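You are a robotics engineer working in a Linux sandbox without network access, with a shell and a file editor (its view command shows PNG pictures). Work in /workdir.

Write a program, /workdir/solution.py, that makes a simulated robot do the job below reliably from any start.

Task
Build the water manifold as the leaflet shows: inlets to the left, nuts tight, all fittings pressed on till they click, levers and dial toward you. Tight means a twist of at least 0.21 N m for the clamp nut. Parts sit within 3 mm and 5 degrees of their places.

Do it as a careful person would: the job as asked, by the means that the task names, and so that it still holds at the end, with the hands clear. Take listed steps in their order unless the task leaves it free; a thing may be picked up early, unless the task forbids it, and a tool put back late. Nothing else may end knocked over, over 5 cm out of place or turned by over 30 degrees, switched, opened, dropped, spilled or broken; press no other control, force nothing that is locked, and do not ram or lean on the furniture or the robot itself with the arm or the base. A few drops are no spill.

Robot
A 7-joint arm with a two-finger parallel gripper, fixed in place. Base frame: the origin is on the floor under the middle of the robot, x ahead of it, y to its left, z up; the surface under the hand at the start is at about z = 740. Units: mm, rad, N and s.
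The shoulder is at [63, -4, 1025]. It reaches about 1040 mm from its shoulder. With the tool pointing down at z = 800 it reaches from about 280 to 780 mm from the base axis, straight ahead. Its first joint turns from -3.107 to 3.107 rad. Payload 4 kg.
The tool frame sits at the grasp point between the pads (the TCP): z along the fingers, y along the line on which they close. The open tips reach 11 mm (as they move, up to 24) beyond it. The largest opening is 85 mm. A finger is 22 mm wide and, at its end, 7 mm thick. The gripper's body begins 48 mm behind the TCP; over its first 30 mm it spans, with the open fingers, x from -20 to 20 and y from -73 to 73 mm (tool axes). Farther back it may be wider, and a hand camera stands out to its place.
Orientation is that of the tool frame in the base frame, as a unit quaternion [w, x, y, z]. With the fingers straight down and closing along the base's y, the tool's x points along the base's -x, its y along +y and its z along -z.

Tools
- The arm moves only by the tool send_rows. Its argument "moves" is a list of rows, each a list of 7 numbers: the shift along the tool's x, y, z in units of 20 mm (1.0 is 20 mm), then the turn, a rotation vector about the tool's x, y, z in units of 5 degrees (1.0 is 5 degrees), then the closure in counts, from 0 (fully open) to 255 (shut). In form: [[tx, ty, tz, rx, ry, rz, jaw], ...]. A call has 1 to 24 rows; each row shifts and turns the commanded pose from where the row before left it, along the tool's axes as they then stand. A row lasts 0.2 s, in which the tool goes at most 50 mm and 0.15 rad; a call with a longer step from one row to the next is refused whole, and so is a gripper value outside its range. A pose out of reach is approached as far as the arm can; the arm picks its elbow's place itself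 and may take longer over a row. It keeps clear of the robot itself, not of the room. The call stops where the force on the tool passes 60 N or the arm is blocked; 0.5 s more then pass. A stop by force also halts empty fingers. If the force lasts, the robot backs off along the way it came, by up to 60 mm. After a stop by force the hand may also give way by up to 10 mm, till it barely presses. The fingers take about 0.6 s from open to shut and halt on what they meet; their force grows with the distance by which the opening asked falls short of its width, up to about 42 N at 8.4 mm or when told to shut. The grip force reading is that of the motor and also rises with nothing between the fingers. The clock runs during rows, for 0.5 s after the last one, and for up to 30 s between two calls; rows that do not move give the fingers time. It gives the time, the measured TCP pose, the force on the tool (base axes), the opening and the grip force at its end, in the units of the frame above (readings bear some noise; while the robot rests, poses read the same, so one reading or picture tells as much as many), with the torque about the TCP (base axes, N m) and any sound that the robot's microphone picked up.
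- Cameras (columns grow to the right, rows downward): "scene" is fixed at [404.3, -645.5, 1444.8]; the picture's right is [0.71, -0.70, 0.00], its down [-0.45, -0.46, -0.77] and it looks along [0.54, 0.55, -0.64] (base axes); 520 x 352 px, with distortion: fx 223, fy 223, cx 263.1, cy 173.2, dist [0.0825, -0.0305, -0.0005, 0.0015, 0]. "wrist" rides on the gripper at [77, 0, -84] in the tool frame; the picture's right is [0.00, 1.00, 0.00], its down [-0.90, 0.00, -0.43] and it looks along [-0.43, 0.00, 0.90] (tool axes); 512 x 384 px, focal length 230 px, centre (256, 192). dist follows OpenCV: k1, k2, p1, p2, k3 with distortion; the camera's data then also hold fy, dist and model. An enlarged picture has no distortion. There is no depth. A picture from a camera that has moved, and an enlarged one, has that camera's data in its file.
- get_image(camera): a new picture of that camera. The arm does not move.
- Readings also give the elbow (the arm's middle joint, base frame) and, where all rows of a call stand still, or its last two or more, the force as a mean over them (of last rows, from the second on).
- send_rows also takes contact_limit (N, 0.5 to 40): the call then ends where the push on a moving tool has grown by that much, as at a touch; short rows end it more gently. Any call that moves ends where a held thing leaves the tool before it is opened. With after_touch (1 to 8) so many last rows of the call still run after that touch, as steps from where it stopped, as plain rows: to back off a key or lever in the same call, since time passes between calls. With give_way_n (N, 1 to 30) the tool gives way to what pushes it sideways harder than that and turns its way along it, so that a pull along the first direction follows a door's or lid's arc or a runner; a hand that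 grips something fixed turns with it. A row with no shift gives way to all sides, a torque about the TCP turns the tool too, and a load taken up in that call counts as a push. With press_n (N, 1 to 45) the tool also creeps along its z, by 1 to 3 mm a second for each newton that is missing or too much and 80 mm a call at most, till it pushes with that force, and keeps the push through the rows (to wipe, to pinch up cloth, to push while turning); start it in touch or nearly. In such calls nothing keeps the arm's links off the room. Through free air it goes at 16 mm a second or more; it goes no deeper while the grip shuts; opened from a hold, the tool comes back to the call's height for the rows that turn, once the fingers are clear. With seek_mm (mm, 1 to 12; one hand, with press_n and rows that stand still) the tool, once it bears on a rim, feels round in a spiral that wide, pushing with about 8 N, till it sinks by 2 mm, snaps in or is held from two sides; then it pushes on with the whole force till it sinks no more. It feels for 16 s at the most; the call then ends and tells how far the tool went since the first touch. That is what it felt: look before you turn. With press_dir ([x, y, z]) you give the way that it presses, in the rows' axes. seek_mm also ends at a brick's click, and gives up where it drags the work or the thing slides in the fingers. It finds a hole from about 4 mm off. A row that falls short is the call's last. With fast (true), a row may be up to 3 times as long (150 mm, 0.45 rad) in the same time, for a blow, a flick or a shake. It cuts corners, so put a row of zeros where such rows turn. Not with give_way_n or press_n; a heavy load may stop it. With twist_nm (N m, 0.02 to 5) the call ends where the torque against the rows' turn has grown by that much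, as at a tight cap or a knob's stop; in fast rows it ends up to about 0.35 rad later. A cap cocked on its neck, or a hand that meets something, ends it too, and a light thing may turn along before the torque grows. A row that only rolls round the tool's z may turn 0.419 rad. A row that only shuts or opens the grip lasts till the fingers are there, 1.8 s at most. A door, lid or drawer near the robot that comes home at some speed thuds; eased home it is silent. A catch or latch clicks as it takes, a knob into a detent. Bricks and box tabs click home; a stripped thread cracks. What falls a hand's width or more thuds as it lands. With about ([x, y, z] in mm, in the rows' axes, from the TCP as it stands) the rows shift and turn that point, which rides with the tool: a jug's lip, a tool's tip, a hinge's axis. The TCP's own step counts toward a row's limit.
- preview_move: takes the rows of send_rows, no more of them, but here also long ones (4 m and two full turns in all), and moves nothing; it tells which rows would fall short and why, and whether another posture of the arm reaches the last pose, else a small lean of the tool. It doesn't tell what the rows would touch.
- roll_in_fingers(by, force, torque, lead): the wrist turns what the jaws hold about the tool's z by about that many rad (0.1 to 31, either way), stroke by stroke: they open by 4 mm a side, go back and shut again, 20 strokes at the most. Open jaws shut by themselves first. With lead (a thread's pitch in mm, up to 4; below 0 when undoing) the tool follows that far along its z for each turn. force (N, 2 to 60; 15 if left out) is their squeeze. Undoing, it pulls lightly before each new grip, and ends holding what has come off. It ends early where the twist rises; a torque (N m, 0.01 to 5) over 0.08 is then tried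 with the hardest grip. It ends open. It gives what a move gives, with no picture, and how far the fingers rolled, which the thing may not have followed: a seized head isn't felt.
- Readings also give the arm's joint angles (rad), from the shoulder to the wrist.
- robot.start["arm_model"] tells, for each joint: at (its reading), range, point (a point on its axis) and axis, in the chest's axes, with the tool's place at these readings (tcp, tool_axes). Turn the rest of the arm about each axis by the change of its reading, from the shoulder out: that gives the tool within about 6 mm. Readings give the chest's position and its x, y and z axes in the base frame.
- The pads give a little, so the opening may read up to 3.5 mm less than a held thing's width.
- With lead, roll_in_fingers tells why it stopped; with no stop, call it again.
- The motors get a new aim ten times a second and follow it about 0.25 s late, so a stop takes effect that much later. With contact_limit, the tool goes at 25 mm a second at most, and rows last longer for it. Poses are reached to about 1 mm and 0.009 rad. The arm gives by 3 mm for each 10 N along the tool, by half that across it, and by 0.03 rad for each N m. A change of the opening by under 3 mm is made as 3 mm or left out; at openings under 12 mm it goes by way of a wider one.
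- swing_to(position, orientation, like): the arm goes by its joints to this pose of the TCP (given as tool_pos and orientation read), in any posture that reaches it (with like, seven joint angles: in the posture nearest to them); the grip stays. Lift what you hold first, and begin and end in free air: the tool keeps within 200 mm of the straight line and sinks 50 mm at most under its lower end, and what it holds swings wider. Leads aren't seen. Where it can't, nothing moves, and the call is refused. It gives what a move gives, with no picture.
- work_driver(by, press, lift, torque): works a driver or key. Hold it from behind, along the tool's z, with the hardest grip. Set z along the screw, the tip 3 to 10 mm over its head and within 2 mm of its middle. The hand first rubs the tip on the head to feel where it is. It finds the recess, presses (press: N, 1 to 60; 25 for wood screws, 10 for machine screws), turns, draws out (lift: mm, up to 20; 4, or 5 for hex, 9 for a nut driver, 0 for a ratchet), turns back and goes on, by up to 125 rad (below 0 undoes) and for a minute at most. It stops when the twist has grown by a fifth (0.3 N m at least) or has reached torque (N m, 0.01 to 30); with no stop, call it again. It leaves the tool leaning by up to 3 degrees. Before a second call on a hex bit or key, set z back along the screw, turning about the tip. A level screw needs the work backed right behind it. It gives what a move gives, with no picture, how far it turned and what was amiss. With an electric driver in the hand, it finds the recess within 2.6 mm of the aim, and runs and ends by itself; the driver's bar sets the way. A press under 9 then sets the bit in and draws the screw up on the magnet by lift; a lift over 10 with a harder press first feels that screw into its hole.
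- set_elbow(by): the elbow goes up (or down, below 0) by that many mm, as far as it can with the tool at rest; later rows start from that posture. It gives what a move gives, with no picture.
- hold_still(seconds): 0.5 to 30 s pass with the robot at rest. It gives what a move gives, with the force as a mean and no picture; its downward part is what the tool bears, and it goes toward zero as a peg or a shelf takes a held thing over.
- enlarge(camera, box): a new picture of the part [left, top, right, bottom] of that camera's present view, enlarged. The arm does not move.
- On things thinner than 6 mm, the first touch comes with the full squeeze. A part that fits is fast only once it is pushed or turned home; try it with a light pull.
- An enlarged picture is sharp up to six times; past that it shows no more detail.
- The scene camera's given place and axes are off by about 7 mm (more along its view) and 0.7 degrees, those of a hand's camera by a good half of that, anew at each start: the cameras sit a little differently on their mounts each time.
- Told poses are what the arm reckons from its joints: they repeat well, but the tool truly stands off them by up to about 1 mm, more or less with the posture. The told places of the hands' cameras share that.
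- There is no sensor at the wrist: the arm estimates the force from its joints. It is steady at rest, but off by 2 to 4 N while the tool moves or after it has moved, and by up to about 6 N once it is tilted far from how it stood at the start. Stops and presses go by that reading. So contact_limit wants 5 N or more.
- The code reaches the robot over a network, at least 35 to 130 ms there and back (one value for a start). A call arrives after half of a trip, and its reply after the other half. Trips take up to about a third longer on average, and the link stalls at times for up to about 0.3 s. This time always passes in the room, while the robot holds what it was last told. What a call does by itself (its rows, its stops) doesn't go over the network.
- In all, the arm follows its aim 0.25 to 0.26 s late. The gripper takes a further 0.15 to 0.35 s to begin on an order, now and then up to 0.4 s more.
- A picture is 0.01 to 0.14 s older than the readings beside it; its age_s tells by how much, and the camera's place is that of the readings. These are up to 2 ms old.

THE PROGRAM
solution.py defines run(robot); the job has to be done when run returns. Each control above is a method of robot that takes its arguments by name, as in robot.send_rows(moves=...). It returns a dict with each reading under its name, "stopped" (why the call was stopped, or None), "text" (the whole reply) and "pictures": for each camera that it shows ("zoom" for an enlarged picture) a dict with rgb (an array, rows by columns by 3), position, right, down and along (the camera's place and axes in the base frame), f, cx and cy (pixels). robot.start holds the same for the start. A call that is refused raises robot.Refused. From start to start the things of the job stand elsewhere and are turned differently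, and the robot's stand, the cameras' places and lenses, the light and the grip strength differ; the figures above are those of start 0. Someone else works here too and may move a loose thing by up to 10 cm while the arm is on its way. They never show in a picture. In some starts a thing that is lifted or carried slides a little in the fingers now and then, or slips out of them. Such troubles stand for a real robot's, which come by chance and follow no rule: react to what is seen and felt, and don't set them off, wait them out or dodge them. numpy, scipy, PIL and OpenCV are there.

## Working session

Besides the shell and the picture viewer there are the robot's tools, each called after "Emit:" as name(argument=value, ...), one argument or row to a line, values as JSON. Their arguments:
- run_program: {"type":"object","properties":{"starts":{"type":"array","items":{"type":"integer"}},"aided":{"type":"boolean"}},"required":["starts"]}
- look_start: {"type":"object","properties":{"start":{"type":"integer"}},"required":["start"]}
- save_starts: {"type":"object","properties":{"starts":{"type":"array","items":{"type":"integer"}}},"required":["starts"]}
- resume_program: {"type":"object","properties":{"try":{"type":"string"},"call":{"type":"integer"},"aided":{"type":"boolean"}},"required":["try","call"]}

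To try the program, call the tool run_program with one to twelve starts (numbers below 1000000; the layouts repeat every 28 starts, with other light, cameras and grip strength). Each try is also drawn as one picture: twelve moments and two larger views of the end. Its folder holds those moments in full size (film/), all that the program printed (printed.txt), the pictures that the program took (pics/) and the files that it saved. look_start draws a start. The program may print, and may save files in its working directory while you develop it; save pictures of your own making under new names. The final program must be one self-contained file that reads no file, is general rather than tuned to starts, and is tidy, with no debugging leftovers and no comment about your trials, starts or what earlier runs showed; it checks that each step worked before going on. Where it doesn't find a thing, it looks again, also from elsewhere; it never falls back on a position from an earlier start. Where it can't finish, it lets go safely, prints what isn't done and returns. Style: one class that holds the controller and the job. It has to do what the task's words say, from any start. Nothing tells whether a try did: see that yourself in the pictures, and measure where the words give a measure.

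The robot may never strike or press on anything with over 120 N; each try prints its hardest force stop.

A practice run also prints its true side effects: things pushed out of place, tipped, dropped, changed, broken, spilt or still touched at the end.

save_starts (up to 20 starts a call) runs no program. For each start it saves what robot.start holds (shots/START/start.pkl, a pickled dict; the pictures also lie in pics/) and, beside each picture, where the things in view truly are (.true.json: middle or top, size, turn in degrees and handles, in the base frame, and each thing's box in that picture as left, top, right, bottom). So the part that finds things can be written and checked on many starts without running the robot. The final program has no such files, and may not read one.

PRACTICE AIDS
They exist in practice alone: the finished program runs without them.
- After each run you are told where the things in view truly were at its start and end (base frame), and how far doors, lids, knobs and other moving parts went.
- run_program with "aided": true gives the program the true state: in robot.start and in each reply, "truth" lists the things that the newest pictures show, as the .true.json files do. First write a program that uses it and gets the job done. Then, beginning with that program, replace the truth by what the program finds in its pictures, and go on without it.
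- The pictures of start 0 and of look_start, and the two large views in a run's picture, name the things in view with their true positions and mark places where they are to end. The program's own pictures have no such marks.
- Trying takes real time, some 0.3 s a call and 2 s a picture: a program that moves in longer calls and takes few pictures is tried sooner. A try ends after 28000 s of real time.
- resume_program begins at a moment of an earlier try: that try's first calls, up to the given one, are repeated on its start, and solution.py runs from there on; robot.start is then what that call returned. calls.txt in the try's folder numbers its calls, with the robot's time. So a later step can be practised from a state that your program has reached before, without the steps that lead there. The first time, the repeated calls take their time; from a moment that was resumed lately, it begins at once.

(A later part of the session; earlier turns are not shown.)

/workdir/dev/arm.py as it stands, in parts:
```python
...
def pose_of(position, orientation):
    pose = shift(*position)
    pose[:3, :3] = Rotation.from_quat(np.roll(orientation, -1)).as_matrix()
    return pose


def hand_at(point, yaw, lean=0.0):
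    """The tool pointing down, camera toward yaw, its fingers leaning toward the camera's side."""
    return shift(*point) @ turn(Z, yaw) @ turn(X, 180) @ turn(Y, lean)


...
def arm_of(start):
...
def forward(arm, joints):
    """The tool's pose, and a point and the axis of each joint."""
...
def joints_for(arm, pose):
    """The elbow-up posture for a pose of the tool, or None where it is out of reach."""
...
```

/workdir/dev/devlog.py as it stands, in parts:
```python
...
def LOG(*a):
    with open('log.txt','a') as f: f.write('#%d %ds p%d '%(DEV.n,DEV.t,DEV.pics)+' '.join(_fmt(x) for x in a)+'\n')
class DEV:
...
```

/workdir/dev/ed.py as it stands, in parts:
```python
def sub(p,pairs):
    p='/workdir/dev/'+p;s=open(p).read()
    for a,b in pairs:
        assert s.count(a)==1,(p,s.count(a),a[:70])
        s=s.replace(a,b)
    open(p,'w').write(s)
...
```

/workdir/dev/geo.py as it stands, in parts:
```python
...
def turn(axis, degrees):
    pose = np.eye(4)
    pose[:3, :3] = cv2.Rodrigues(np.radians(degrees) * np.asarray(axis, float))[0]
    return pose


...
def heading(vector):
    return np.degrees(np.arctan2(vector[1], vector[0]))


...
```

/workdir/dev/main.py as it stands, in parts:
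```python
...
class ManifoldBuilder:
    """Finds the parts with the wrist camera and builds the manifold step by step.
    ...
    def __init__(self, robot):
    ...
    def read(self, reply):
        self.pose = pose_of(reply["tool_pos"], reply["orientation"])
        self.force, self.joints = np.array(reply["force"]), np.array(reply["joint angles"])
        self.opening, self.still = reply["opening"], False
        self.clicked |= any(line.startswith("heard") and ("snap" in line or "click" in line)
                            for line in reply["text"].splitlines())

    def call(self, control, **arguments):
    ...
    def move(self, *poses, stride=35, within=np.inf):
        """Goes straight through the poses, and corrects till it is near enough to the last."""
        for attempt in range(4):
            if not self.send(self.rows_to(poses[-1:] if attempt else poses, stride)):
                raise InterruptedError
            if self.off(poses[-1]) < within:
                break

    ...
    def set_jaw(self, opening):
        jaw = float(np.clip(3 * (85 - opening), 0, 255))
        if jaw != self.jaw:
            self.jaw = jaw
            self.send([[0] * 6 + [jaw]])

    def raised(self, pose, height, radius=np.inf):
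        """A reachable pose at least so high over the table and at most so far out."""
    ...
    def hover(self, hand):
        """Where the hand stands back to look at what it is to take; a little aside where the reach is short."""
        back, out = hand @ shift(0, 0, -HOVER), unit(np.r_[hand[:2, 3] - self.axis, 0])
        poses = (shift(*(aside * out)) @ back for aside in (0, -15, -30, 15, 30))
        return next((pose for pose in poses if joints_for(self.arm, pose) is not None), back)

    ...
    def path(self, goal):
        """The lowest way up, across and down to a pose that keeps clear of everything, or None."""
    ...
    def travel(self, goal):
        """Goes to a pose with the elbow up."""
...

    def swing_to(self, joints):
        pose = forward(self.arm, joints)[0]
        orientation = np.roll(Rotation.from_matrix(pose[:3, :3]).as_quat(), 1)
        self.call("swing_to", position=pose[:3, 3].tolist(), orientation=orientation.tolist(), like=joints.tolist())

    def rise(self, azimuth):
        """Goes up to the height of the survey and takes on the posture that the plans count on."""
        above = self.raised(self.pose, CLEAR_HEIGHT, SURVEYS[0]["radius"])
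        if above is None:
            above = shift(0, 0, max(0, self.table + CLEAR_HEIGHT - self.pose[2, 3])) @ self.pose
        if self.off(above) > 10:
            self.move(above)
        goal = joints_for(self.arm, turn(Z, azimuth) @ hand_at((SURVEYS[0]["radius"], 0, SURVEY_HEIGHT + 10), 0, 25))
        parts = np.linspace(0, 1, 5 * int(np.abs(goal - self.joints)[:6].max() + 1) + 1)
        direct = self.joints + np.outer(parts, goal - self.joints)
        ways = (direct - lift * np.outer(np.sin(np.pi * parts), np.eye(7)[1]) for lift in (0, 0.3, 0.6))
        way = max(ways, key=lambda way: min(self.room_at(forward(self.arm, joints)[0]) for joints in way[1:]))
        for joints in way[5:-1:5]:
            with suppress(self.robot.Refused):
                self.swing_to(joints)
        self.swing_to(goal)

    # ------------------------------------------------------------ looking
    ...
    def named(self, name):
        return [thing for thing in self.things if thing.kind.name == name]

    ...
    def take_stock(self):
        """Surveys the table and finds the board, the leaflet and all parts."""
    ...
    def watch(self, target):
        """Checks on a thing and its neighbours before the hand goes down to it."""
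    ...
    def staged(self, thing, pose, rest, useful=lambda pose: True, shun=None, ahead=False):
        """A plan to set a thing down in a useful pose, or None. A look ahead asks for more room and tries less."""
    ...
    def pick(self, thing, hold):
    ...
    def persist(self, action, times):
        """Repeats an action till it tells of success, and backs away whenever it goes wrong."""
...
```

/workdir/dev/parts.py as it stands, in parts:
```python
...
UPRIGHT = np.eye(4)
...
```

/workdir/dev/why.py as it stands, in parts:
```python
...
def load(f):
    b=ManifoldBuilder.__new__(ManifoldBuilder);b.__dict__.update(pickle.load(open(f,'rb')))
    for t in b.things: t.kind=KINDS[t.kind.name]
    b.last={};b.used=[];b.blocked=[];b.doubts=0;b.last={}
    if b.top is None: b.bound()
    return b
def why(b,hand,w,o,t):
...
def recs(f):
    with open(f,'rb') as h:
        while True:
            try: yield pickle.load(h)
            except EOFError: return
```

View /workdir/runs/036_start77/film.png

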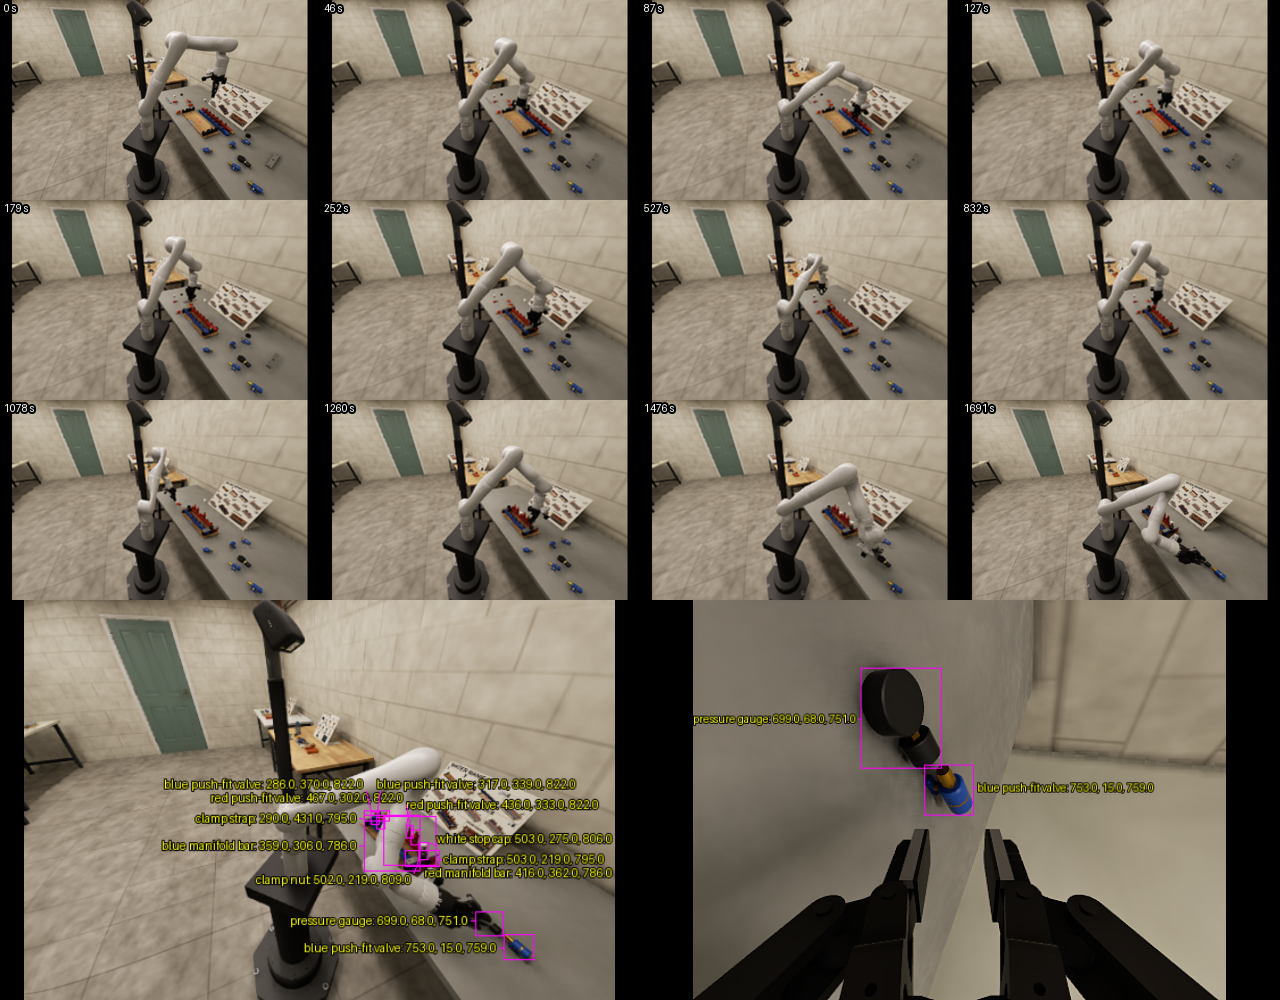

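```bash
cd /workdir; cat dev/arm.py; cat > /tmp/j77.py <<'E'
exec(open('/workdir/dev/why.py').read())
R=list(recs('/workdir/runs/036_start77/rec.pkl'))
arm=arm_of(R[0])
np.set_printoptions(precision=2,suppress=True,linewidth=200)
for i,r in enumerate(R[1:],1):
    if i>=926:
        c,a,rep=r
        if 'tool_pos' in rep:
            P=pose_of(rep['tool_pos'],rep['orientation']);q=joints_for(arm,P)
            print(i,c,len(a.get('moves',[])),np.array(rep['tool_pos']).round(),P[:3,2],np.array(rep['joint angles']),'plan',q,rep['stopped'], np.array(a['like']) if 'like' in a else '')
E
timeout 100 python3 /tmp/j77.py; tail -45 runs/036_start77/calls.txt | cut -c1-250
```

```text
# ---------------------------------------------------------------- the arm

def pose_of(position, orientation):
    pose = shift(*position)
    pose[:3, :3] = Rotation.from_quat(np.roll(orientation, -1)).as_matrix()
    return pose


def hand_at(point, yaw, lean=0.0):
    """The tool pointing down, camera toward yaw, its fingers leaning toward the camera's side."""
    return shift(*point) @ turn(Z, yaw) @ turn(X, 180) @ turn(Y, lean)


def fingertip(opening):
    """How far the fingertips stand beyond the TCP."""
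    return np.sqrt(57.5 ** 2 - (opening / 2 - 5.5) ** 2) - 33


def arm_of(start):
    model = start["arm_model"]
    chest = shift(*start["chest position"])
    chest[:3, :3] = np.array(start["chest axes"]).T
    arm = Record(at=np.array(model["at"]), points=apply(chest, model["point"]),
                 axes=unit(np.array(model["axis"]) @ chest[:3, :3].T),
                 tool=pose_of(start["tool_pos"], start["orientation"]))
    arm.upper, arm.fore = (np.linalg.norm(arm.points[i + 2] - arm.points[i]) for i in (1, 3))
    arm.wrist = apply(inverse(arm.tool), arm.points[5])
    return arm


def forward(arm, joints):
    """The tool's pose, and a point and the axis of each joint."""
    moved, points, axes = np.eye(4), [], []
    for point, axis, angle in zip(arm.points, arm.axes, np.degrees(joints - arm.at)):
        points.append(apply(moved, point))
        axes.append(moved[:3, :3] @ axis)
        moved = moved @ turn(axis, angle)
        moved[:3, 3] = points[-1] - moved[:3, :3] @ point
    return moved @ arm.tool, np.array(points), np.array(axes)


def slack(joints):
    """How far a posture is from the nearest end of the joints' working ranges, in rad."""
    return min(np.min(joints - (-3.0, -2.2, -1, 0.15, -2.2, 0.05, -3.0)),
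               np.min((3.0, 2.2, 1, 2.53, 2.2, 2.04, 3.0) - joints))


def joints_for(arm, pose):
    """The elbow-up posture for a pose of the tool, or None where it is out of reach."""
    wrist = apply(pose, arm.wrist)
    aim = wrist - (*arm.points[0, :2], arm.points[1, 2])
    if np.linalg.norm(aim) > arm.upper + arm.fore - 5:
        return None
    for _ in range(3):
        bend = np.arccos(np.clip((aim @ aim - arm.upper ** 2 - arm.fore ** 2) / (2 * arm.upper * arm.fore), -1, 1))
        pitch = np.arctan2(np.hypot(*aim[:2]), aim[2]) - np.arctan2(arm.fore * np.sin(bend),
                                                                   arm.upper + arm.fore * np.cos(bend))
        joints = np.array([np.arctan2(aim[1], aim[0]), pitch, 0, bend, 0, 0, 0])
        straight, points, axes = forward(arm, joints)
        aim = aim + wrist - points[5]
    basis = np.array([np.cross(axes[5], axes[4]), axes[5], axes[4]])
    m = basis @ pose[:3, :3] @ straight[:3, :3].T @ basis.T
    joints[4:] = (np.arctan2(m[1, 2], m[0, 2]), np.arccos(np.clip(m[2, 2], -1, 1)),
                  np.arctan2(m[2, 1], -m[2, 0]) * np.sign(axes[4] @ axes[6]))
    return joints if slack(joints) > 0 else None
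926 send_rows 1 [414. 250. 855.] [ 0.    0.01 -1.  ] [ 0.72  0.53  0.15  1.84 -0.12  0.78 -0.25] plan [ 0.61  0.52  0.    1.84 -0.01  0.77 -0.36] None 
927 send_rows 4 [412. 247. 894.] [-0.01  0.01 -1.  ] [ 0.72  0.46  0.16  1.8  -0.1   0.9  -0.26] plan [ 0.6   0.46  0.    1.79 -0.01  0.89 -0.35] None 
928 send_rows 3 [414. 249. 955.] [-0.01  0.01 -1.  ] [ 0.72  0.38  0.17  1.69 -0.08  1.08 -0.29] plan [ 0.6   0.38  0.    1.69 -0.01  1.07 -0.36] None 
931 send_rows 1 [414. 249. 955.] [-0.    0.01 -1.  ] [ 0.73  0.38  0.17  1.7  -0.08  1.07 -0.29] plan [ 0.61  0.38  0.    1.69 -0.01  1.07 -0.36] None 
932 send_rows 21 [561.  69. 887.] [ 0.45 -0.32 -0.84] [0.58 0.51 0.21 1.97 0.87 0.52 0.58] plan [0.43 0.51 0.   1.97 1.   0.6  0.47] None 
933 send_rows 14 [643. -29. 851.] [ 0.53 -0.23 -0.82] [0.24 0.63 0.2  1.93 1.32 0.18 1.34] plan [0.1  0.63 0.   1.93 1.46 0.29 1.25] None 
936 send_rows 3 [670. -41. 805.] [ 0.53 -0.22 -0.82] [ 0.44  0.82  0.58  1.87  1.4  -0.12  1.18] plan [0.06 0.76 0.   1.86 1.72 0.26 1.03] None 
937 send_rows 2 [671. -42. 804.] [ 0.52 -0.22 -0.82] [ 0.4   0.81  0.52  1.86  1.46 -0.08  1.13] plan [0.06 0.76 0.   1.85 1.67 0.25 1.09] None 
938 send_rows 10 [694. -52. 767.] [ 0.53 -0.22 -0.82] [ 0.44  0.96  0.64  1.79  1.26 -0.2   1.26] plan [0.03 0.87 0.   1.78 1.87 0.25 0.91] None 
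939 send_rows 2 [695. -51. 768.] [ 0.53 -0.22 -0.82] [ 0.44  0.95  0.63  1.79  1.27 -0.2   1.25] plan [0.03 0.87 0.   1.78 1.86 0.25 0.92] None 
940 send_rows 1 [695. -51. 768.] [ 0.53 -0.22 -0.82] [ 0.44  0.95  0.63  1.79  1.27 -0.2   1.25] plan [0.03 0.87 0.   1.78 1.86 0.25 0.92] None 
941 send_rows 4 [694. -51. 793.] [ 0.53 -0.22 -0.82] [ 0.37  0.87  0.52  1.79  1.53 -0.1   1.05] plan [0.03 0.81 0.   1.78 1.65 0.24 1.12] None 
942 send_rows 13 [646. -10. 855.] [ 0.05 -0.19 -0.98] [ 0.63  1.08  1.23  1.33  2.27 -1.25 -0.47] plan [0.08 0.8  0.   1.31 0.23 1.01 1.93] None 
943 send_rows 6 [ 629.  -10. 1010.] [ 0.06 -0.18 -0.98] [ 0.63  0.87  1.33  1.15  2.43 -1.53 -0.53] plan [0.08 0.62 0.   1.13 0.19 1.36 2.02] None 
944 swing_to 0 [ 856.   26. 1187.] [ 0.89  0.19 -0.42] [ 0.4   0.63  0.86  1.28  1.64 -0.68 -0.36] plan [-0.07  0.54  0.    1.26 -0.85  0.33  2.5 ] None [ 0.41  0.64  0.89  1.28  1.62 -0.69 -0.35]
945 send_rows 5 [ 730.   23. 1186.] [ 0.89  0.19 -0.42] [ 0.55  0.31  0.85  1.72  1.6  -0.54 -0.06] plan [-0.09  0.25  0.    1.7  -1.32  0.28  3.  ] None 
946 send_rows 24 [732.  22. 828.] [ 0.89  0.19 -0.42] [ 0.41  1.1   0.73  2.03  0.43 -1.2   0.85] plan None None 
947 send_rows 7 [732.  21. 781.] [ 0.89  0.19 -0.41] [ 0.39  1.23  0.7   1.99  0.34 -1.27  0.88] plan None stopped in row 4: the force on the tool changed by as much as was asked; the commanded pose now lies on the row's line, as far along as the tool got 
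948 send_rows 1 [732.  21. 780.] [ 0.89  0.19 -0.42] [ 0.39  1.22  0.7   1.99  0.35 -1.26  0.87] plan None None 
949 send_rows 4 [697.  13. 797.] [ 0.89  0.19 -0.42] [ 0.38  1.18  0.71  2.12  0.38 -1.36  0.91] plan None None 
950 send_rows 3 [642.   3. 822.] [ 0.89  0.19 -0.42] [ 0.37  1.13  0.76  2.3   0.43 -1.51  0.96] plan None None 
906 1610.4 s send_rows
907 1610.4 s get_image
908 1610.5 s enlarge
909 1612.2 s send_rows
910 1613.2 s send_rows
911 1614.2 s send_rows
912 1615.1 s send_rows
913 1616.1 s send_rows
914 1617.0 s send_rows
915 1620.0 s send_rows
916 1621.0 s send_rows
917 1622.0 s send_rows
918 1622.9 s send_rows
919 1623.9 s send_rows
920 1624.8 s send_rows
921 1625.8 s send_rows
922 1626.8 s send_rows
923 1629.5 s send_rows
924 1630.5 s send_rows
925 1631.6 s send_rows
926 1633.2 s send_rows
927 1634.5 s send_rows
928 1635.7 s send_rows
929 1635.7 s get_image
930 1635.8 s enlarge
931 1637.6 s send_rows
932 1642.4 s send_rows
933 1645.8 s send_rows
934 1645.8 s get_image
935 1645.9 s enlarge
936 1647.4 s send_rows
937 1648.3 s send_rows
938 1650.9 s send_rows
939 1651.9 s send_rows
940 1653.2 s send_rows
941 1654.6 s send_rows
942 1658.0 s send_rows
943 1659.8 s send_rows
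944 1663.1 s swing_to
945 1664.8 s send_rows
946 1684.2 s send_rows
947 1687.2 s send_rows
948 1688.4 s send_rows
949 1689.8 s send_rows
950 1691.0 s send_rows
```

```bash
cd /workdir; cat > /tmp/j77b.py <<'E'
exec(open('/workdir/dev/why.py').read())
R=list(recs('/workdir/runs/036_start77/rec.pkl'))
b=load('/workdir/runs/036_start77/state16.pkl')
arm=b.arm
np.set_printoptions(precision=2,suppress=True,linewidth=200)
print(R[0]['arm_model']['range'])
for n in (943,944,945):
    rep=R[n][2];q=np.array(rep['joint angles']);P=pose_of(rep['tool_pos'],rep['orientation'])
    az=np.clip(heading(P[:3,3]),-15,45)
    goal=joints_for(arm,turn(Z,az)@hand_at((570,0,1120),0,25))
    print(n,q,goal)
    for s in np.linspace(0,1,11):
        j=q+s*(goal-q);F=forward(arm,j)[0];print('  ',j,F[:3,3].round(),F[:3,2])
E
timeout 100 python3 /tmp/j77b.py; grep -l AWRY runs/03[2-6]*/log.txt | wc -l; grep -h AWRY runs/03[2-6]*/log.txt | sort -u | head -40
```

```text
[[-3.05433, 3.05433], [-2.19911, 2.19911], [-3.05433, 3.05433], [0.03491, 2.53073], [-3.05433, 3.05433], [-2.04204, 2.04204], [-3.05433, 3.05433]]
943 [ 0.63  0.87  1.33  1.15  2.43 -1.53 -0.53] [-0.02  0.16  0.    1.54 -0.    1.01  0.01]
   [ 0.63  0.87  1.33  1.15  2.43 -1.53 -0.53] [ 629.  -11. 1011.] [ 0.06 -0.18 -0.98]
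   [ 0.56  0.8   1.2   1.19  2.18 -1.28 -0.48] [ 718.   28. 1025.] [ 0.36  0.05 -0.93]
   [ 0.5   0.73  1.07  1.23  1.94 -1.02 -0.43] [ 793.   50. 1082.] [ 0.64  0.19 -0.75]
   [ 0.43  0.66  0.93  1.27  1.7  -0.77 -0.37] [ 845.   38. 1161.] [ 0.84  0.21 -0.5 ]
   [ 0.37  0.59  0.8   1.31  1.46 -0.52 -0.32] [ 866.   -8. 1233.] [ 0.95  0.1  -0.28]
   [ 0.3   0.52  0.67  1.35  1.21 -0.26 -0.26] [ 859.  -73. 1276.] [ 0.98 -0.09 -0.17]
   [ 0.24  0.45  0.53  1.38  0.97 -0.01 -0.21] [ 828. -133. 1279.] [ 0.94 -0.28 -0.19]
   [ 0.17  0.37  0.4   1.42  0.73  0.25 -0.16] [ 781. -164. 1247.] [ 0.85 -0.39 -0.34]
   [ 0.11  0.3   0.27  1.46  0.48  0.5  -0.1 ] [ 722. -152. 1196.] [ 0.74 -0.38 -0.56]
   [ 0.04  0.23  0.13  1.5   0.24  0.75 -0.05] [ 652.  -97. 1147.] [ 0.6  -0.24 -0.77]
   [-0.02  0.16  0.    1.54 -0.    1.01  0.01] [ 570.   -9. 1120.] [ 0.42 -0.01 -0.91]
944 [ 0.4   0.63  0.86  1.28  1.64 -0.68 -0.36] [ 0.03  0.16  0.    1.54  0.    1.01 -0.  ]
   [ 0.4   0.63  0.86  1.28  1.64 -0.68 -0.36] [ 855.   26. 1187.] [ 0.89  0.19 -0.42]
   [ 0.36  0.58  0.78  1.3   1.47 -0.51 -0.32] [ 866.   -3. 1233.] [ 0.95  0.11 -0.28]
   [ 0.33  0.54  0.69  1.33  1.31 -0.34 -0.29] [ 865.  -41. 1267.] [ 0.98 -0.01 -0.19]
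   [ 0.29  0.49  0.6   1.36  1.15 -0.17 -0.25] [ 852.  -80. 1283.] [ 0.98 -0.14 -0.16]
   [ 0.25  0.44  0.52  1.38  0.98 -0.   -0.22] [ 831. -114. 1281.] [ 0.95 -0.25 -0.19]
   [ 0.22  0.4   0.43  1.41  0.82  0.17 -0.18] [ 802. -136. 1262.] [ 0.9  -0.34 -0.28]
   [ 0.18  0.35  0.34  1.43  0.66  0.33 -0.15] [ 767. -141. 1232.] [ 0.83 -0.37 -0.41]
   [ 0.14  0.3   0.26  1.46  0.49  0.5  -0.11] [ 727. -126. 1197.] [ 0.75 -0.35 -0.56]
   [ 0.11  0.25  0.17  1.49  0.33  0.67 -0.07] [ 681.  -93. 1163.] [ 0.66 -0.27 -0.7 ]
   [ 0.07  0.21  0.09  1.51  0.17  0.84 -0.04] [ 629.  -43. 1136.] [ 0.55 -0.14 -0.82]
   [ 0.03  0.16  0.    1.54  0.    1.01 -0.  ] [ 569.   18. 1120.] [ 0.42  0.01 -0.91]
945 [ 0.55  0.31  0.85  1.72  1.6  -0.54 -0.06] [ 0.03  0.16  0.    1.54  0.    1.01 -0.  ]
   [ 0.55  0.31  0.85  1.72  1.6  -0.54 -0.06] [ 730.   22. 1187.] [ 0.89  0.19 -0.42]
   [ 0.5   0.29  0.77  1.7   1.44 -0.38 -0.06] [ 748.   -8. 1217.] [ 0.94  0.08 -0.34]
   [ 0.45  0.28  0.68  1.68  1.28 -0.23 -0.05] [ 755.  -41. 1238.] [ 0.96 -0.04 -0.29]
   [ 0.39  0.26  0.59  1.66  1.12 -0.07 -0.04] [ 753.  -72. 1245.] [ 0.95 -0.15 -0.28]
   [ 0.34  0.25  0.51  1.65  0.96  0.08 -0.04] [ 742.  -98. 1241.] [ 0.91 -0.25 -0.32]
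   [ 0.29  0.23  0.42  1.63  0.8   0.24 -0.03] [ 725. -114. 1225.] [ 0.86 -0.32 -0.4 ]
   [ 0.24  0.22  0.34  1.61  0.64  0.39 -0.03] [ 702. -116. 1202.] [ 0.79 -0.34 -0.5 ]
   [ 0.19  0.2   0.25  1.59  0.48  0.54 -0.02] [ 675. -103. 1176.] [ 0.72 -0.32 -0.62]
   [ 0.14  0.19  0.17  1.57  0.32  0.7  -0.01] [ 644.  -75. 1150.] [ 0.63 -0.25 -0.74]
   [ 0.08  0.17  0.08  1.56  0.16  0.85 -0.01] [ 609.  -34. 1130.] [ 0.53 -0.13 -0.84]
   [ 0.03  0.16  0.    1.54  0.    1.01 -0.  ] [ 569.   18. 1120.] [ 0.42  0.01 -0.91]
8
#1173 1945s p223 AWRY [-1.6 1.0 -0.4 2.0 1.7 -0.8 0.4]
#51 87s p23 AWRY [0.9 -0.1 2.0 1.7 0.1 1.0 0.1]
#51 89s p23 AWRY [1.1 -0.1 2.3 1.7 -0.0 1.0 0.2]
#512 1095s p120 AWRY [0.2 0.8 -1.0 2.2 0.5 -0.0 -2.6]
#554 1175s p123 AWRY [0.7 0.8 0.4 1.8 0.1 0.0 -0.6]
#843 1550s p153 AWRY [0.7 1.5 1.6 2.1 1.9 -0.8 -1.4]
#845 1555s p153 AWRY [0.4 0.8 1.3 1.8 1.6 -0.3 -0.9]
#893 1636s p166 AWRY [1.2 1.0 1.2 1.9 2.1 -0.6 -0.4]
#895 1641s p166 AWRY [1.0 0.6 1.0 1.6 1.6 -0.3 -0.4]
#942 1658s p170 AWRY [0.6 1.1 1.2 1.3 2.3 -1.3 -0.5]
#944 1663s p170 AWRY [0.4 0.6 0.9 1.3 1.6 -0.7 -0.4]
#945 1664s p170 AWRY [0.5 0.3 0.8 1.7 1.6 -0.5 -0.1]
#976 1795s p168 AWRY [-0.9 1.1 -1.2 2.2 -0.6 -0.3 -1.3]
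```

```bash
cd /workdir; cat > dev/e6.py <<'E'

def run(robot):
    np.set_printoptions(precision=2,suppress=True,linewidth=200)
    b=ManifoldBuilder(robot)
    def sw(q,tag=''):
        q=np.array(q,float)
        try:
            b.swing_to(q);print('ok ',tag,q,'->',b.joints,b.pose[:3,3].round());return True
        except robot.Refused as e:
            print('REF',tag,q,forward(b.arm,q)[0][:3,3].round(),str(e)[:60]);return False
    home=joints_for(b.arm,turn(Z,2)@hand_at((570,0,1120),0,25))
    F=np.array([0.55,0.31,0.85,1.72,1.6,-0.54,-0.06])
    def goto():
        if np.abs(b.joints-F).max()<0.1: return
        if not sw(F,'toF'):
            q0=b.joints.copy()
            for s in (.25,.5,.75,1): sw(q0+s*(F-q0),'toF%.2f'%s)
    sw(home,'home');goto()
    for s in (1,.75,.5,.33,.25,.15,.1):
        sw(F+s*(home-F),'s%.2f'%s);goto()
E
cd dev; { cat geo.py arm.py parts.py find.py main.py | grep -v '  #D$'; cat e6.py; } > ../solution.py; cd ..; python3 -m py_compile solution.py
```

```text
(no output)
```

Emit:
run_program(
  starts=[77],
)

```text
start 77: the program ran to its end; ended at 53 s after 16 calls; force stops 0; side effects: none; picture: runs/037_start77/film.png
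truly, at the start (base frame, mm): red manifold bar middle [545.0, 410.0, 762.0], turned 134.0 degrees; blue manifold bar middle [505.0, 378.0, 762.0], turned -45.0 degrees; clamp strap middle [26.0, 563.0, 745.0], turned -46.0 degrees; clamp strap middle [865.0, 151.0, 745.0], turned 56.0 degrees; red push-fit valve middle [205.0, 367.0, 751.0], turned -18.0 degrees; red push-fit valve middle [112.0, 562.0, 751.0], turned 134.0 degrees; red push-fit valve middle [248.0, 637.0, 751.0], turned -143.0 degrees; red push-fit valve middle [289.0, 553.0, 751.0], turned -64.0 degrees; white stop cap middle [428.0, 718.0, 753.0], turned -62.0 degrees; blue push-fit valve middle [496.0, 56.0, 751.0], turned 109.0 degrees; blue push-fit valve middle [733.0, 240.0, 751.0], turned -140.0 degrees; blue push-fit valve middle [641.0, 5.0, 751.0], turned -102.0 degrees; pressure gauge middle [699.0, 68.0, 751.0], turned -135.0 degrees; blue push-fit valve middle [652.0, 162.0, 751.0], turned -26.0 degrees; blue push-fit valve middle [722.0, -69.0, 751.0], turned -113.0 degrees; clamp nut middle [767.0, 309.0, 749.0], turned -163.0 degrees
truly, at the end (base frame, mm): red manifold bar middle [545.0, 410.0, 762.0], turned 134.0 degrees; blue manifold bar middle [505.0, 378.0, 762.0], turned -45.0 degrees; clamp strap middle [26.0, 563.0, 745.0], turned -46.0 degrees; clamp strap middle [865.0, 151.0, 745.0], turned 56.0 degrees; red push-fit valve middle [205.0, 367.0, 751.0], turned -18.0 degrees; red push-fit valve middle [112.0, 562.0, 751.0], turned 134.0 degrees; red push-fit valve middle [248.0, 637.0, 751.0], turned -143.0 degrees; red push-fit valve middle [289.0, 553.0, 751.0], turned -64.0 degrees; blue push-fit valve middle [496.0, 56.0, 751.0], turned 109.0 degrees;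 blue push-fit valve middle [733.0, 240.0, 751.0], turned -140.0 degrees; blue push-fit valve middle [641.0, 5.0, 751.0], turned -102.0 degrees; pressure gauge middle [699.0, 68.0, 751.0], turned -135.0 degrees; blue push-fit valve middle [652.0, 162.0, 751.0], turned -26.0 degrees; blue push-fit valve middle [722.0, -69.0, 751.0], turned -113.0 degrees; clamp nut middle [767.0, 309.0, 749.0], turned -163.0 degrees
ok  home [ 0.04  0.16  0.    1.54  0.    1.01 -0.  ] -> [ 0.04  0.16  0.01  1.54  0.    1.   -0.01] [ 570.   20. 1120.]
ok  toF [ 0.55  0.31  0.85  1.72  1.6  -0.54 -0.06] -> [ 0.52  0.3   0.8   1.72  1.62 -0.52 -0.06] [ 730.   25. 1184.]
ok  s1.00 [ 0.04  0.16  0.    1.54  0.    1.01 -0.  ] -> [ 0.09  0.16  0.07  1.54 -0.02  1.01  0.01] [ 570.   20. 1120.]
ok  toF [ 0.55  0.31  0.85  1.72  1.6  -0.54 -0.06] -> [ 0.51  0.3   0.79  1.72  1.63 -0.51 -0.07] [ 729.   25. 1184.]
ok  s0.75 [ 0.17  0.2   0.21  1.58  0.4   0.62 -0.02] -> [ 0.18  0.2   0.24  1.59  0.39  0.62 -0.01] [ 660.  -88. 1162.]
ok  toF [ 0.55  0.31  0.85  1.72  1.6  -0.54 -0.06] -> [ 0.5   0.3   0.79  1.71  1.63 -0.52 -0.08] [ 730.   24. 1184.]
ok  s0.50 [ 0.29  0.24  0.42  1.63  0.8   0.23 -0.03] -> [ 0.29  0.23  0.42  1.63  0.8   0.23 -0.02] [ 725. -111. 1224.]
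ok  toF [ 0.55  0.31  0.85  1.72  1.6  -0.54 -0.06] -> [ 0.52  0.3   0.8   1.72  1.62 -0.52 -0.07] [ 729.   25. 1184.]
ok  s0.33 [ 0.38  0.26  0.57  1.66  1.07 -0.03 -0.04] -> [ 0.33  0.26  0.5   1.65  1.09 -0.01 -0.05] [ 751.  -78. 1244.]
ok  toF [ 0.55  0.31  0.85  1.72  1.6  -0.54 -0.06] -> [ 0.52  0.3   0.8   1.72  1.59 -0.52 -0.05] [ 729.   25. 1184.]
ok  s0.25 [ 0.42  0.27  0.64  1.67  1.2  -0.15 -0.05] -> [ 0.38  0.27  0.58  1.67  1.19 -0.14 -0.03] [ 755.  -54. 1242.]
ok  toF [ 0.55  0.31  0.85  1.72  1.6  -0.54 -0.06] -> [ 0.52  0.3   0.79  1.72  1.61 -0.51 -0.05] [ 729.   25. 1184.]
ok  s0.15 [ 0.47  0.29  0.72  1.69  1.36 -0.31 -0.05] -> [ 0.5   0.29  0.76  1.69  1.36 -0.32 -0.06] [ 752.  -21. 1227.]
ok  toF [ 0.55  0.31  0.85  1.72  1.6  -0.54 -0.06] -> [ 0.52  0.3   0.8   1.72  1.6  -0.52 -0.04] [ 729.   25. 1184.]
ok  s0.10 [ 0.5   0.3   0.77  1.7   1.44 -0.39 -0.05] -> [ 0.49  0.29  0.75  1.7   1.44 -0.39 -0.05] [ 747.   -5. 1215.]
ok  toF [ 0.55  0.31  0.85  1.72  1.6  -0.54 -0.06] -> [ 0.52  0.3   0.8   1.72  1.61 -0.52 -0.06] [ 729.   25. 1184.]
```

```bash
cd /workdir; cat > dev/e7.py <<'E'

def run(robot):
    np.set_printoptions(precision=2,suppress=True,linewidth=200)
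    b=ManifoldBuilder(robot)
    def sw(q,tag=''):
        q=np.array(q,float)
        try:
            b.swing_to(q);print('ok ',tag,q,'->',b.joints,b.pose[:3,3].round());return True
        except robot.Refused as e:
            print('REF',tag,q,forward(b.arm,q)[0][:3,3].round(),str(e)[:60]);return False
    b.take_stock()
    t=min(b.named('blue valve'),key=lambda t:np.linalg.norm(t.middle[:2]-(722,-69)))
    for i in range(2):
        p=b.staged(t,t.pose,UPRIGHT)
        b.set_jaw(p.hold.opening);b.travel(b.hover(p.hold.hand));print('hover',b.joints);b.watch(t)
    p=b.staged(t,t.pose,UPRIGHT)
    b.pick(t,p.hold);print('picked',b.joints,joints_for(b.arm,b.pose))
    r=b.call('set_elbow',by=150);print('elbow',b.joints,r['stopped'])
    b.move(b.raised(b.pose,270,570));print('raised',b.joints,joints_for(b.arm,b.pose))
    home=joints_for(b.arm,turn(Z,2)@hand_at((570,0,1120),0,25))
    F=np.array([0.55,0.31,0.85,1.72,1.6,-0.54,-0.06])
    def goto():
        if np.abs(b.joints-F).max()<0.1: return
        if not sw(F,'toF'):
            q0=b.joints.copy()
            for s in (.25,.5,.75,1): sw(q0+s*(F-q0),'toF%.2f'%s)
    sw(home,'home');goto()
    for s in (1,.75,.5,.33,.25,.15,.1):
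        sw(F+s*(home-F),'s%.2f'%s);goto()
    print(b.opening)
E
cd dev; { cat geo.py arm.py parts.py find.py main.py | grep -v '  #D$'; cat e7.py; } > ../solution.py; cd ..; python3 -m py_compile solution.py
```

```text
(no output)
```

Emit:
run_program(
  starts=[77],
)

```text
start 77: the program ran to its end; ended at 131 s after 77 calls; force stops 0; side effects: mf cold5 is still touched; picture: runs/038_start77/film.png
truly, at the start (base frame, mm): red manifold bar middle [545.0, 410.0, 762.0], turned 134.0 degrees; blue manifold bar middle [505.0, 378.0, 762.0], turned -45.0 degrees; clamp strap middle [26.0, 563.0, 745.0], turned -46.0 degrees; clamp strap middle [865.0, 151.0, 745.0], turned 56.0 degrees; red push-fit valve middle [205.0, 367.0, 751.0], turned -18.0 degrees; red push-fit valve middle [112.0, 562.0, 751.0], turned 134.0 degrees; red push-fit valve middle [248.0, 637.0, 751.0], turned -143.0 degrees; red push-fit valve middle [289.0, 553.0, 751.0], turned -64.0 degrees; white stop cap middle [428.0, 718.0, 753.0], turned -62.0 degrees; blue push-fit valve middle [496.0, 56.0, 751.0], turned 109.0 degrees; blue push-fit valve middle [733.0, 240.0, 751.0], turned -140.0 degrees; blue push-fit valve middle [641.0, 5.0, 751.0], turned -102.0 degrees; pressure gauge middle [699.0, 68.0, 751.0], turned -135.0 degrees; blue push-fit valve middle [652.0, 162.0, 751.0], turned -26.0 degrees; blue push-fit valve middle [722.0, -69.0, 751.0], turned -113.0 degrees; clamp nut middle [767.0, 309.0, 749.0], turned -163.0 degrees
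truly, at the end (base frame, mm): red manifold bar middle [545.0, 410.0, 762.0], turned 134.0 degrees; blue manifold bar middle [505.0, 378.0, 762.0], turned -45.0 degrees; clamp strap middle [26.0, 563.0, 745.0], turned -46.0 degrees; clamp strap middle [865.0, 151.0, 745.0], turned 56.0 degrees; red push-fit valve middle [205.0, 367.0, 751.0], turned -18.0 degrees; red push-fit valve middle [112.0, 562.0, 751.0], turned 134.0 degrees; red push-fit valve middle [248.0, 637.0, 751.0], turned -143.0 degrees; red push-fit valve middle [289.0, 553.0, 751.0], turned -64.0 degrees; blue push-fit valve middle [496.0, 56.0, 751.0], turned 109.0 degrees; blue push-fit valve middle [733.0, 240.0, 751.0], turned -140.0 degrees; blue push-fit valve middle [641.0, 5.0, 751.0], turned -102.0 degrees; pressure gauge middle [699.0, 68.0, 751.0], turned -135.0 degrees; blue push-fit valve middle [652.0, 162.0, 751.0], turned -26.0 degrees; blue push-fit valve middle [759.0, 13.0, 1165.0], turned -134.0 degrees; clamp nut middle [767.0, 309.0, 749.0], turned -163.0 degrees
hover [0.14 0.63 0.05 1.91 1.34 0.27 1.35]
hover [0.16 0.63 0.1  1.94 1.43 0.23 1.28]
picked [0.18 0.82 0.22 1.78 1.58 0.1  1.12] [0.03 0.81 0.   1.78 1.64 0.24 1.14]
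elbow [0.18 0.82 0.22 1.78 1.58 0.1  1.12] None
raised [-0.27  0.36 -0.44  1.76  0.79  0.63  2.09] [0.05 0.33 0.   1.78 0.51 0.53 2.32]
ok  home [ 0.04  0.16  0.    1.54  0.    1.01 -0.  ] -> [-0.01  0.16 -0.05  1.54  0.01  1.01 -0.01] [ 569.   20. 1120.]
REF toF [ 0.55  0.31  0.85  1.72  1.6  -0.54 -0.06] [ 729.   25. 1184.] it found no way there; nothing moved
ok  toF0.25 [ 0.13  0.2   0.17  1.58  0.41  0.62 -0.02] -> [ 0.08  0.2   0.12  1.58  0.42  0.62 -0.03] [ 661.  -89. 1160.]
ok  toF0.50 [ 0.27  0.24  0.4   1.63  0.8   0.23 -0.03] -> [ 0.24  0.23  0.36  1.63  0.84  0.24 -0.07] [ 726. -111. 1222.]
ok  toF0.75 [ 0.41  0.27  0.62  1.67  1.2  -0.15 -0.05] -> [ 0.37  0.27  0.57  1.67  1.18 -0.13 -0.02] [ 756.  -55. 1240.]
ok  toF1.00 [ 0.55  0.31  0.85  1.72  1.6  -0.54 -0.06] -> [ 0.52  0.3   0.8   1.72  1.61 -0.53 -0.06] [ 729.   25. 1184.]
REF s1.00 [ 0.04  0.16  0.    1.54  0.    1.01 -0.  ] [ 569.   20. 1120.] it found no way there; nothing moved
REF s0.75 [ 0.17  0.2   0.21  1.58  0.4   0.62 -0.02] [ 660.  -89. 1162.] it found no way there; nothing moved
REF s0.50 [ 0.29  0.24  0.42  1.63  0.8   0.23 -0.03] [ 725. -111. 1225.] it found no way there; nothing moved
REF s0.33 [ 0.38  0.26  0.57  1.66  1.07 -0.03 -0.04] [ 751.  -78. 1244.] it found no way there; nothing moved
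ok  s0.25 [ 0.42  0.27  0.64  1.67  1.2  -0.15 -0.05] -> [ 0.41  0.27  0.62  1.67  1.2  -0.15 -0.04] [ 755.  -54. 1241.]
ok  toF [ 0.55  0.31  0.85  1.72  1.6  -0.54 -0.06] -> [ 0.51  0.3   0.79  1.72  1.62 -0.52 -0.06] [ 729.   25. 1184.]
ok  s0.15 [ 0.47  0.29  0.72  1.69  1.36 -0.31 -0.05] -> [ 0.5   0.29  0.75  1.7   1.35 -0.32 -0.05] [ 753.  -22. 1227.]
ok  toF [ 0.55  0.31  0.85  1.72  1.6  -0.54 -0.06] -> [ 0.51  0.3   0.79  1.72  1.61 -0.52 -0.06] [ 729.   25. 1184.]
ok  s0.10 [ 0.5   0.3   0.77  1.7   1.44 -0.39 -0.05] -> [ 0.51  0.3   0.78  1.7   1.44 -0.39 -0.05] [ 748.   -5. 1215.]
ok  toF [ 0.55  0.31  0.85  1.72  1.6  -0.54 -0.06] -> [ 0.51  0.3   0.8   1.72  1.62 -0.53 -0.07] [ 729.   24. 1184.]
13.6
```

```bash
cd /workdir; cat > /tmp/p1.py <<'E'
import sys;sys.path.insert(0,'dev')
from ed import *
sub('main.py',[('''    def swing_to(self, joints):
        pose = forward(self.arm, joints)[0]
        orientation = np.roll(Rotation.from_matrix(pose[:3, :3]).as_quat(), 1)
        self.call("swing_to", position=pose[:3, 3].tolist(), orientation=orientation.tolist(), like=joints.tolist())
''','''    def swing_through(self, postures):
        """Swings to the last of some postures, by way of those in between where the swing is refused."""
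        pose = forward(self.arm, postures[-1])[0]
        orientation = np.roll(Rotation.from_matrix(pose[:3, :3]).as_quat(), 1)
        try:
            self.call("swing_to", position=pose[:3, 3].tolist(), orientation=orientation.tolist(),
                      like=postures[-1].tolist())
        except self.robot.Refused:
            LOG("REFUSED", len(postures))  #D
            if len(postures) == 1:
                raise
            for half in np.array_split(postures, 2):
                self.swing_through(half)
'''),
('''        parts = np.linspace(0, 1, 5 * int(np.abs(goal - self.joints)[:6].max() + 1) + 1)
''','''        swings = int(np.abs(goal - self.joints)[:6].max()) + 1
        parts = np.linspace(0, 1, 8 * swings + 1)[1:]
'''),
('''for joints in way[1:]))
        for joints in way[5:-1:5]:
            with suppress(self.robot.Refused):
                self.swing_to(joints)
        self.swing_to(goal)
''','''for joints in way))
        *firsts, last = np.split(way, swings)
        for postures in firsts:
            with suppress(self.robot.Refused):
                self.swing_through(postures)
        self.swing_through(last)
''')])
E
python3 /tmp/p1.py; cat > dev/e7.py <<'E'

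def run(robot):
    np.set_printoptions(precision=2,suppress=True,linewidth=200)
    b=ManifoldBuilder.__new__(ManifoldBuilder)
    b.__init__(robot)
    b.take_stock()
    t=min(b.named('blue valve'),key=lambda t:np.linalg.norm(t.middle[:2]-(722,-69)))
    for i in range(2):
        p=b.staged(t,t.pose,UPRIGHT)
        b.set_jaw(p.hold.opening);b.travel(b.hover(p.hold.hand));b.watch(t)
    p=b.staged(t,t.pose,UPRIGHT)
    b.pick(t,p.hold);b.rise(0)
    for F in ([0.55,0.31,0.85,1.72,1.6,-0.54,-0.06],[0.63,0.87,1.33,1.15,2.43,-1.53,-0.53],[1.0,0.6,1.0,1.6,1.6,-0.3,-0.4],[0.9,-0.1,2.0,1.7,0.1,1.0,0.1],[-0.3,0.5,-1.2,1.7,-2.0,-1.0,2.6]):
        F=np.array(F);q0=b.joints.copy()
        try:
            for w in np.split(q0+np.outer(np.linspace(0,1,25)[1:],F-q0),3): b.swing_through(w)
            print('at',b.joints,b.pose[:3,3].round());n=DEV.n
            b.rise(np.clip(heading(b.pose[:3,3]),-15,45));print('rose',b.joints,DEV.n-n,b.opening)
        except (robot.Refused,InterruptedError) as e: print('FAIL',repr(e),b.joints)
    b.persist(b.withdraw,2)
E
cd dev; { cat geo.py arm.py parts.py find.py main.py devlog.py e7.py; } > ../solution.py; cd ..; python3 -m py_compile solution.py
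```

```text
(no output)
```

Emit:
run_program(
  starts=[77],
)

```text
start 77: the program ran to its end; ended at 228 s after 122 calls; force stops 0; side effects: none; picture: runs/039_start77/film.png
truly, at the start (base frame, mm): red manifold bar middle [545.0, 410.0, 762.0], turned 134.0 degrees; blue manifold bar middle [505.0, 378.0, 762.0], turned -45.0 degrees; clamp strap middle [26.0, 563.0, 745.0], turned -46.0 degrees; clamp strap middle [865.0, 151.0, 745.0], turned 56.0 degrees; red push-fit valve middle [205.0, 367.0, 751.0], turned -18.0 degrees; red push-fit valve middle [112.0, 562.0, 751.0], turned 134.0 degrees; red push-fit valve middle [248.0, 637.0, 751.0], turned -143.0 degrees; red push-fit valve middle [289.0, 553.0, 751.0], turned -64.0 degrees; white stop cap middle [428.0, 718.0, 753.0], turned -62.0 degrees; blue push-fit valve middle [496.0, 56.0, 751.0], turned 109.0 degrees; blue push-fit valve middle [733.0, 240.0, 751.0], turned -140.0 degrees; blue push-fit valve middle [641.0, 5.0, 751.0], turned -102.0 degrees; pressure gauge middle [699.0, 68.0, 751.0], turned -135.0 degrees; blue push-fit valve middle [652.0, 162.0, 751.0], turned -26.0 degrees; blue push-fit valve middle [722.0, -69.0, 751.0], turned -113.0 degrees; clamp nut middle [767.0, 309.0, 749.0], turned -163.0 degrees
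truly, at the end (base frame, mm): red manifold bar middle [545.0, 410.0, 762.0], turned 134.0 degrees; blue manifold bar middle [505.0, 378.0, 762.0], turned -45.0 degrees; clamp strap middle [26.0, 563.0, 745.0], turned -46.0 degrees; clamp strap middle [865.0, 151.0, 745.0], turned 56.0 degrees; red push-fit valve middle [205.0, 367.0, 751.0], turned -18.0 degrees; red push-fit valve middle [112.0, 562.0, 751.0], turned 134.0 degrees; red push-fit valve middle [248.0, 637.0, 751.0], turned -143.0 degrees; red push-fit valve middle [289.0, 553.0, 751.0], turned -64.0 degrees; blue push-fit valve middle [496.0, 56.0, 751.0], turned 109.0 degrees; blue push-fit valve middle [733.0, 240.0, 751.0], turned -140.0 degrees; blue push-fit valve middle [641.0, 5.0, 751.0], turned -102.0 degrees; pressure gauge middle [699.0, 68.0, 751.0], turned -135.0 degrees; blue push-fit valve middle [652.0, 162.0, 751.0], turned -26.0 degrees; blue push-fit valve middle [579.0, 101.0, 769.0], turned 90.0 degrees; clamp nut middle [767.0, 309.0, 749.0], turned -163.0 degrees
at [ 0.52  0.3   0.8   1.72  1.6  -0.52 -0.04] [ 729.   25. 1184.]
rose [ 0.06  0.16  0.02  1.54  0.    1.01 -0.01] 4 13.6
at [ 0.62  0.87  1.31  1.14  2.44 -1.53 -0.54] [ 630.   -9. 1014.]
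rose [ 0.04  0.16  0.07  1.54 -0.01  1.01  0.01] 5 13.6
at [ 0.98  0.58  0.96  1.6   1.62 -0.28 -0.4 ] [ 762.  227. 1119.]
rose [ 0.33  0.17  0.    1.53  0.02  1.01 -0.06] 3 13.6
at [ 0.85 -0.12  1.94  1.7   0.12  1.    0.08] [ 253. -417. 1106.]
rose [-0.3   0.16  0.01  1.54 -0.02  1.    0.05] 2 13.6
at [-0.29  0.49 -1.19  1.7  -2.   -0.99  2.6 ] [ 592.  191. 1065.]
rose [ 0.34  0.17 -0.02  1.52  0.03  1.02 -0.06] 4 13.6
```

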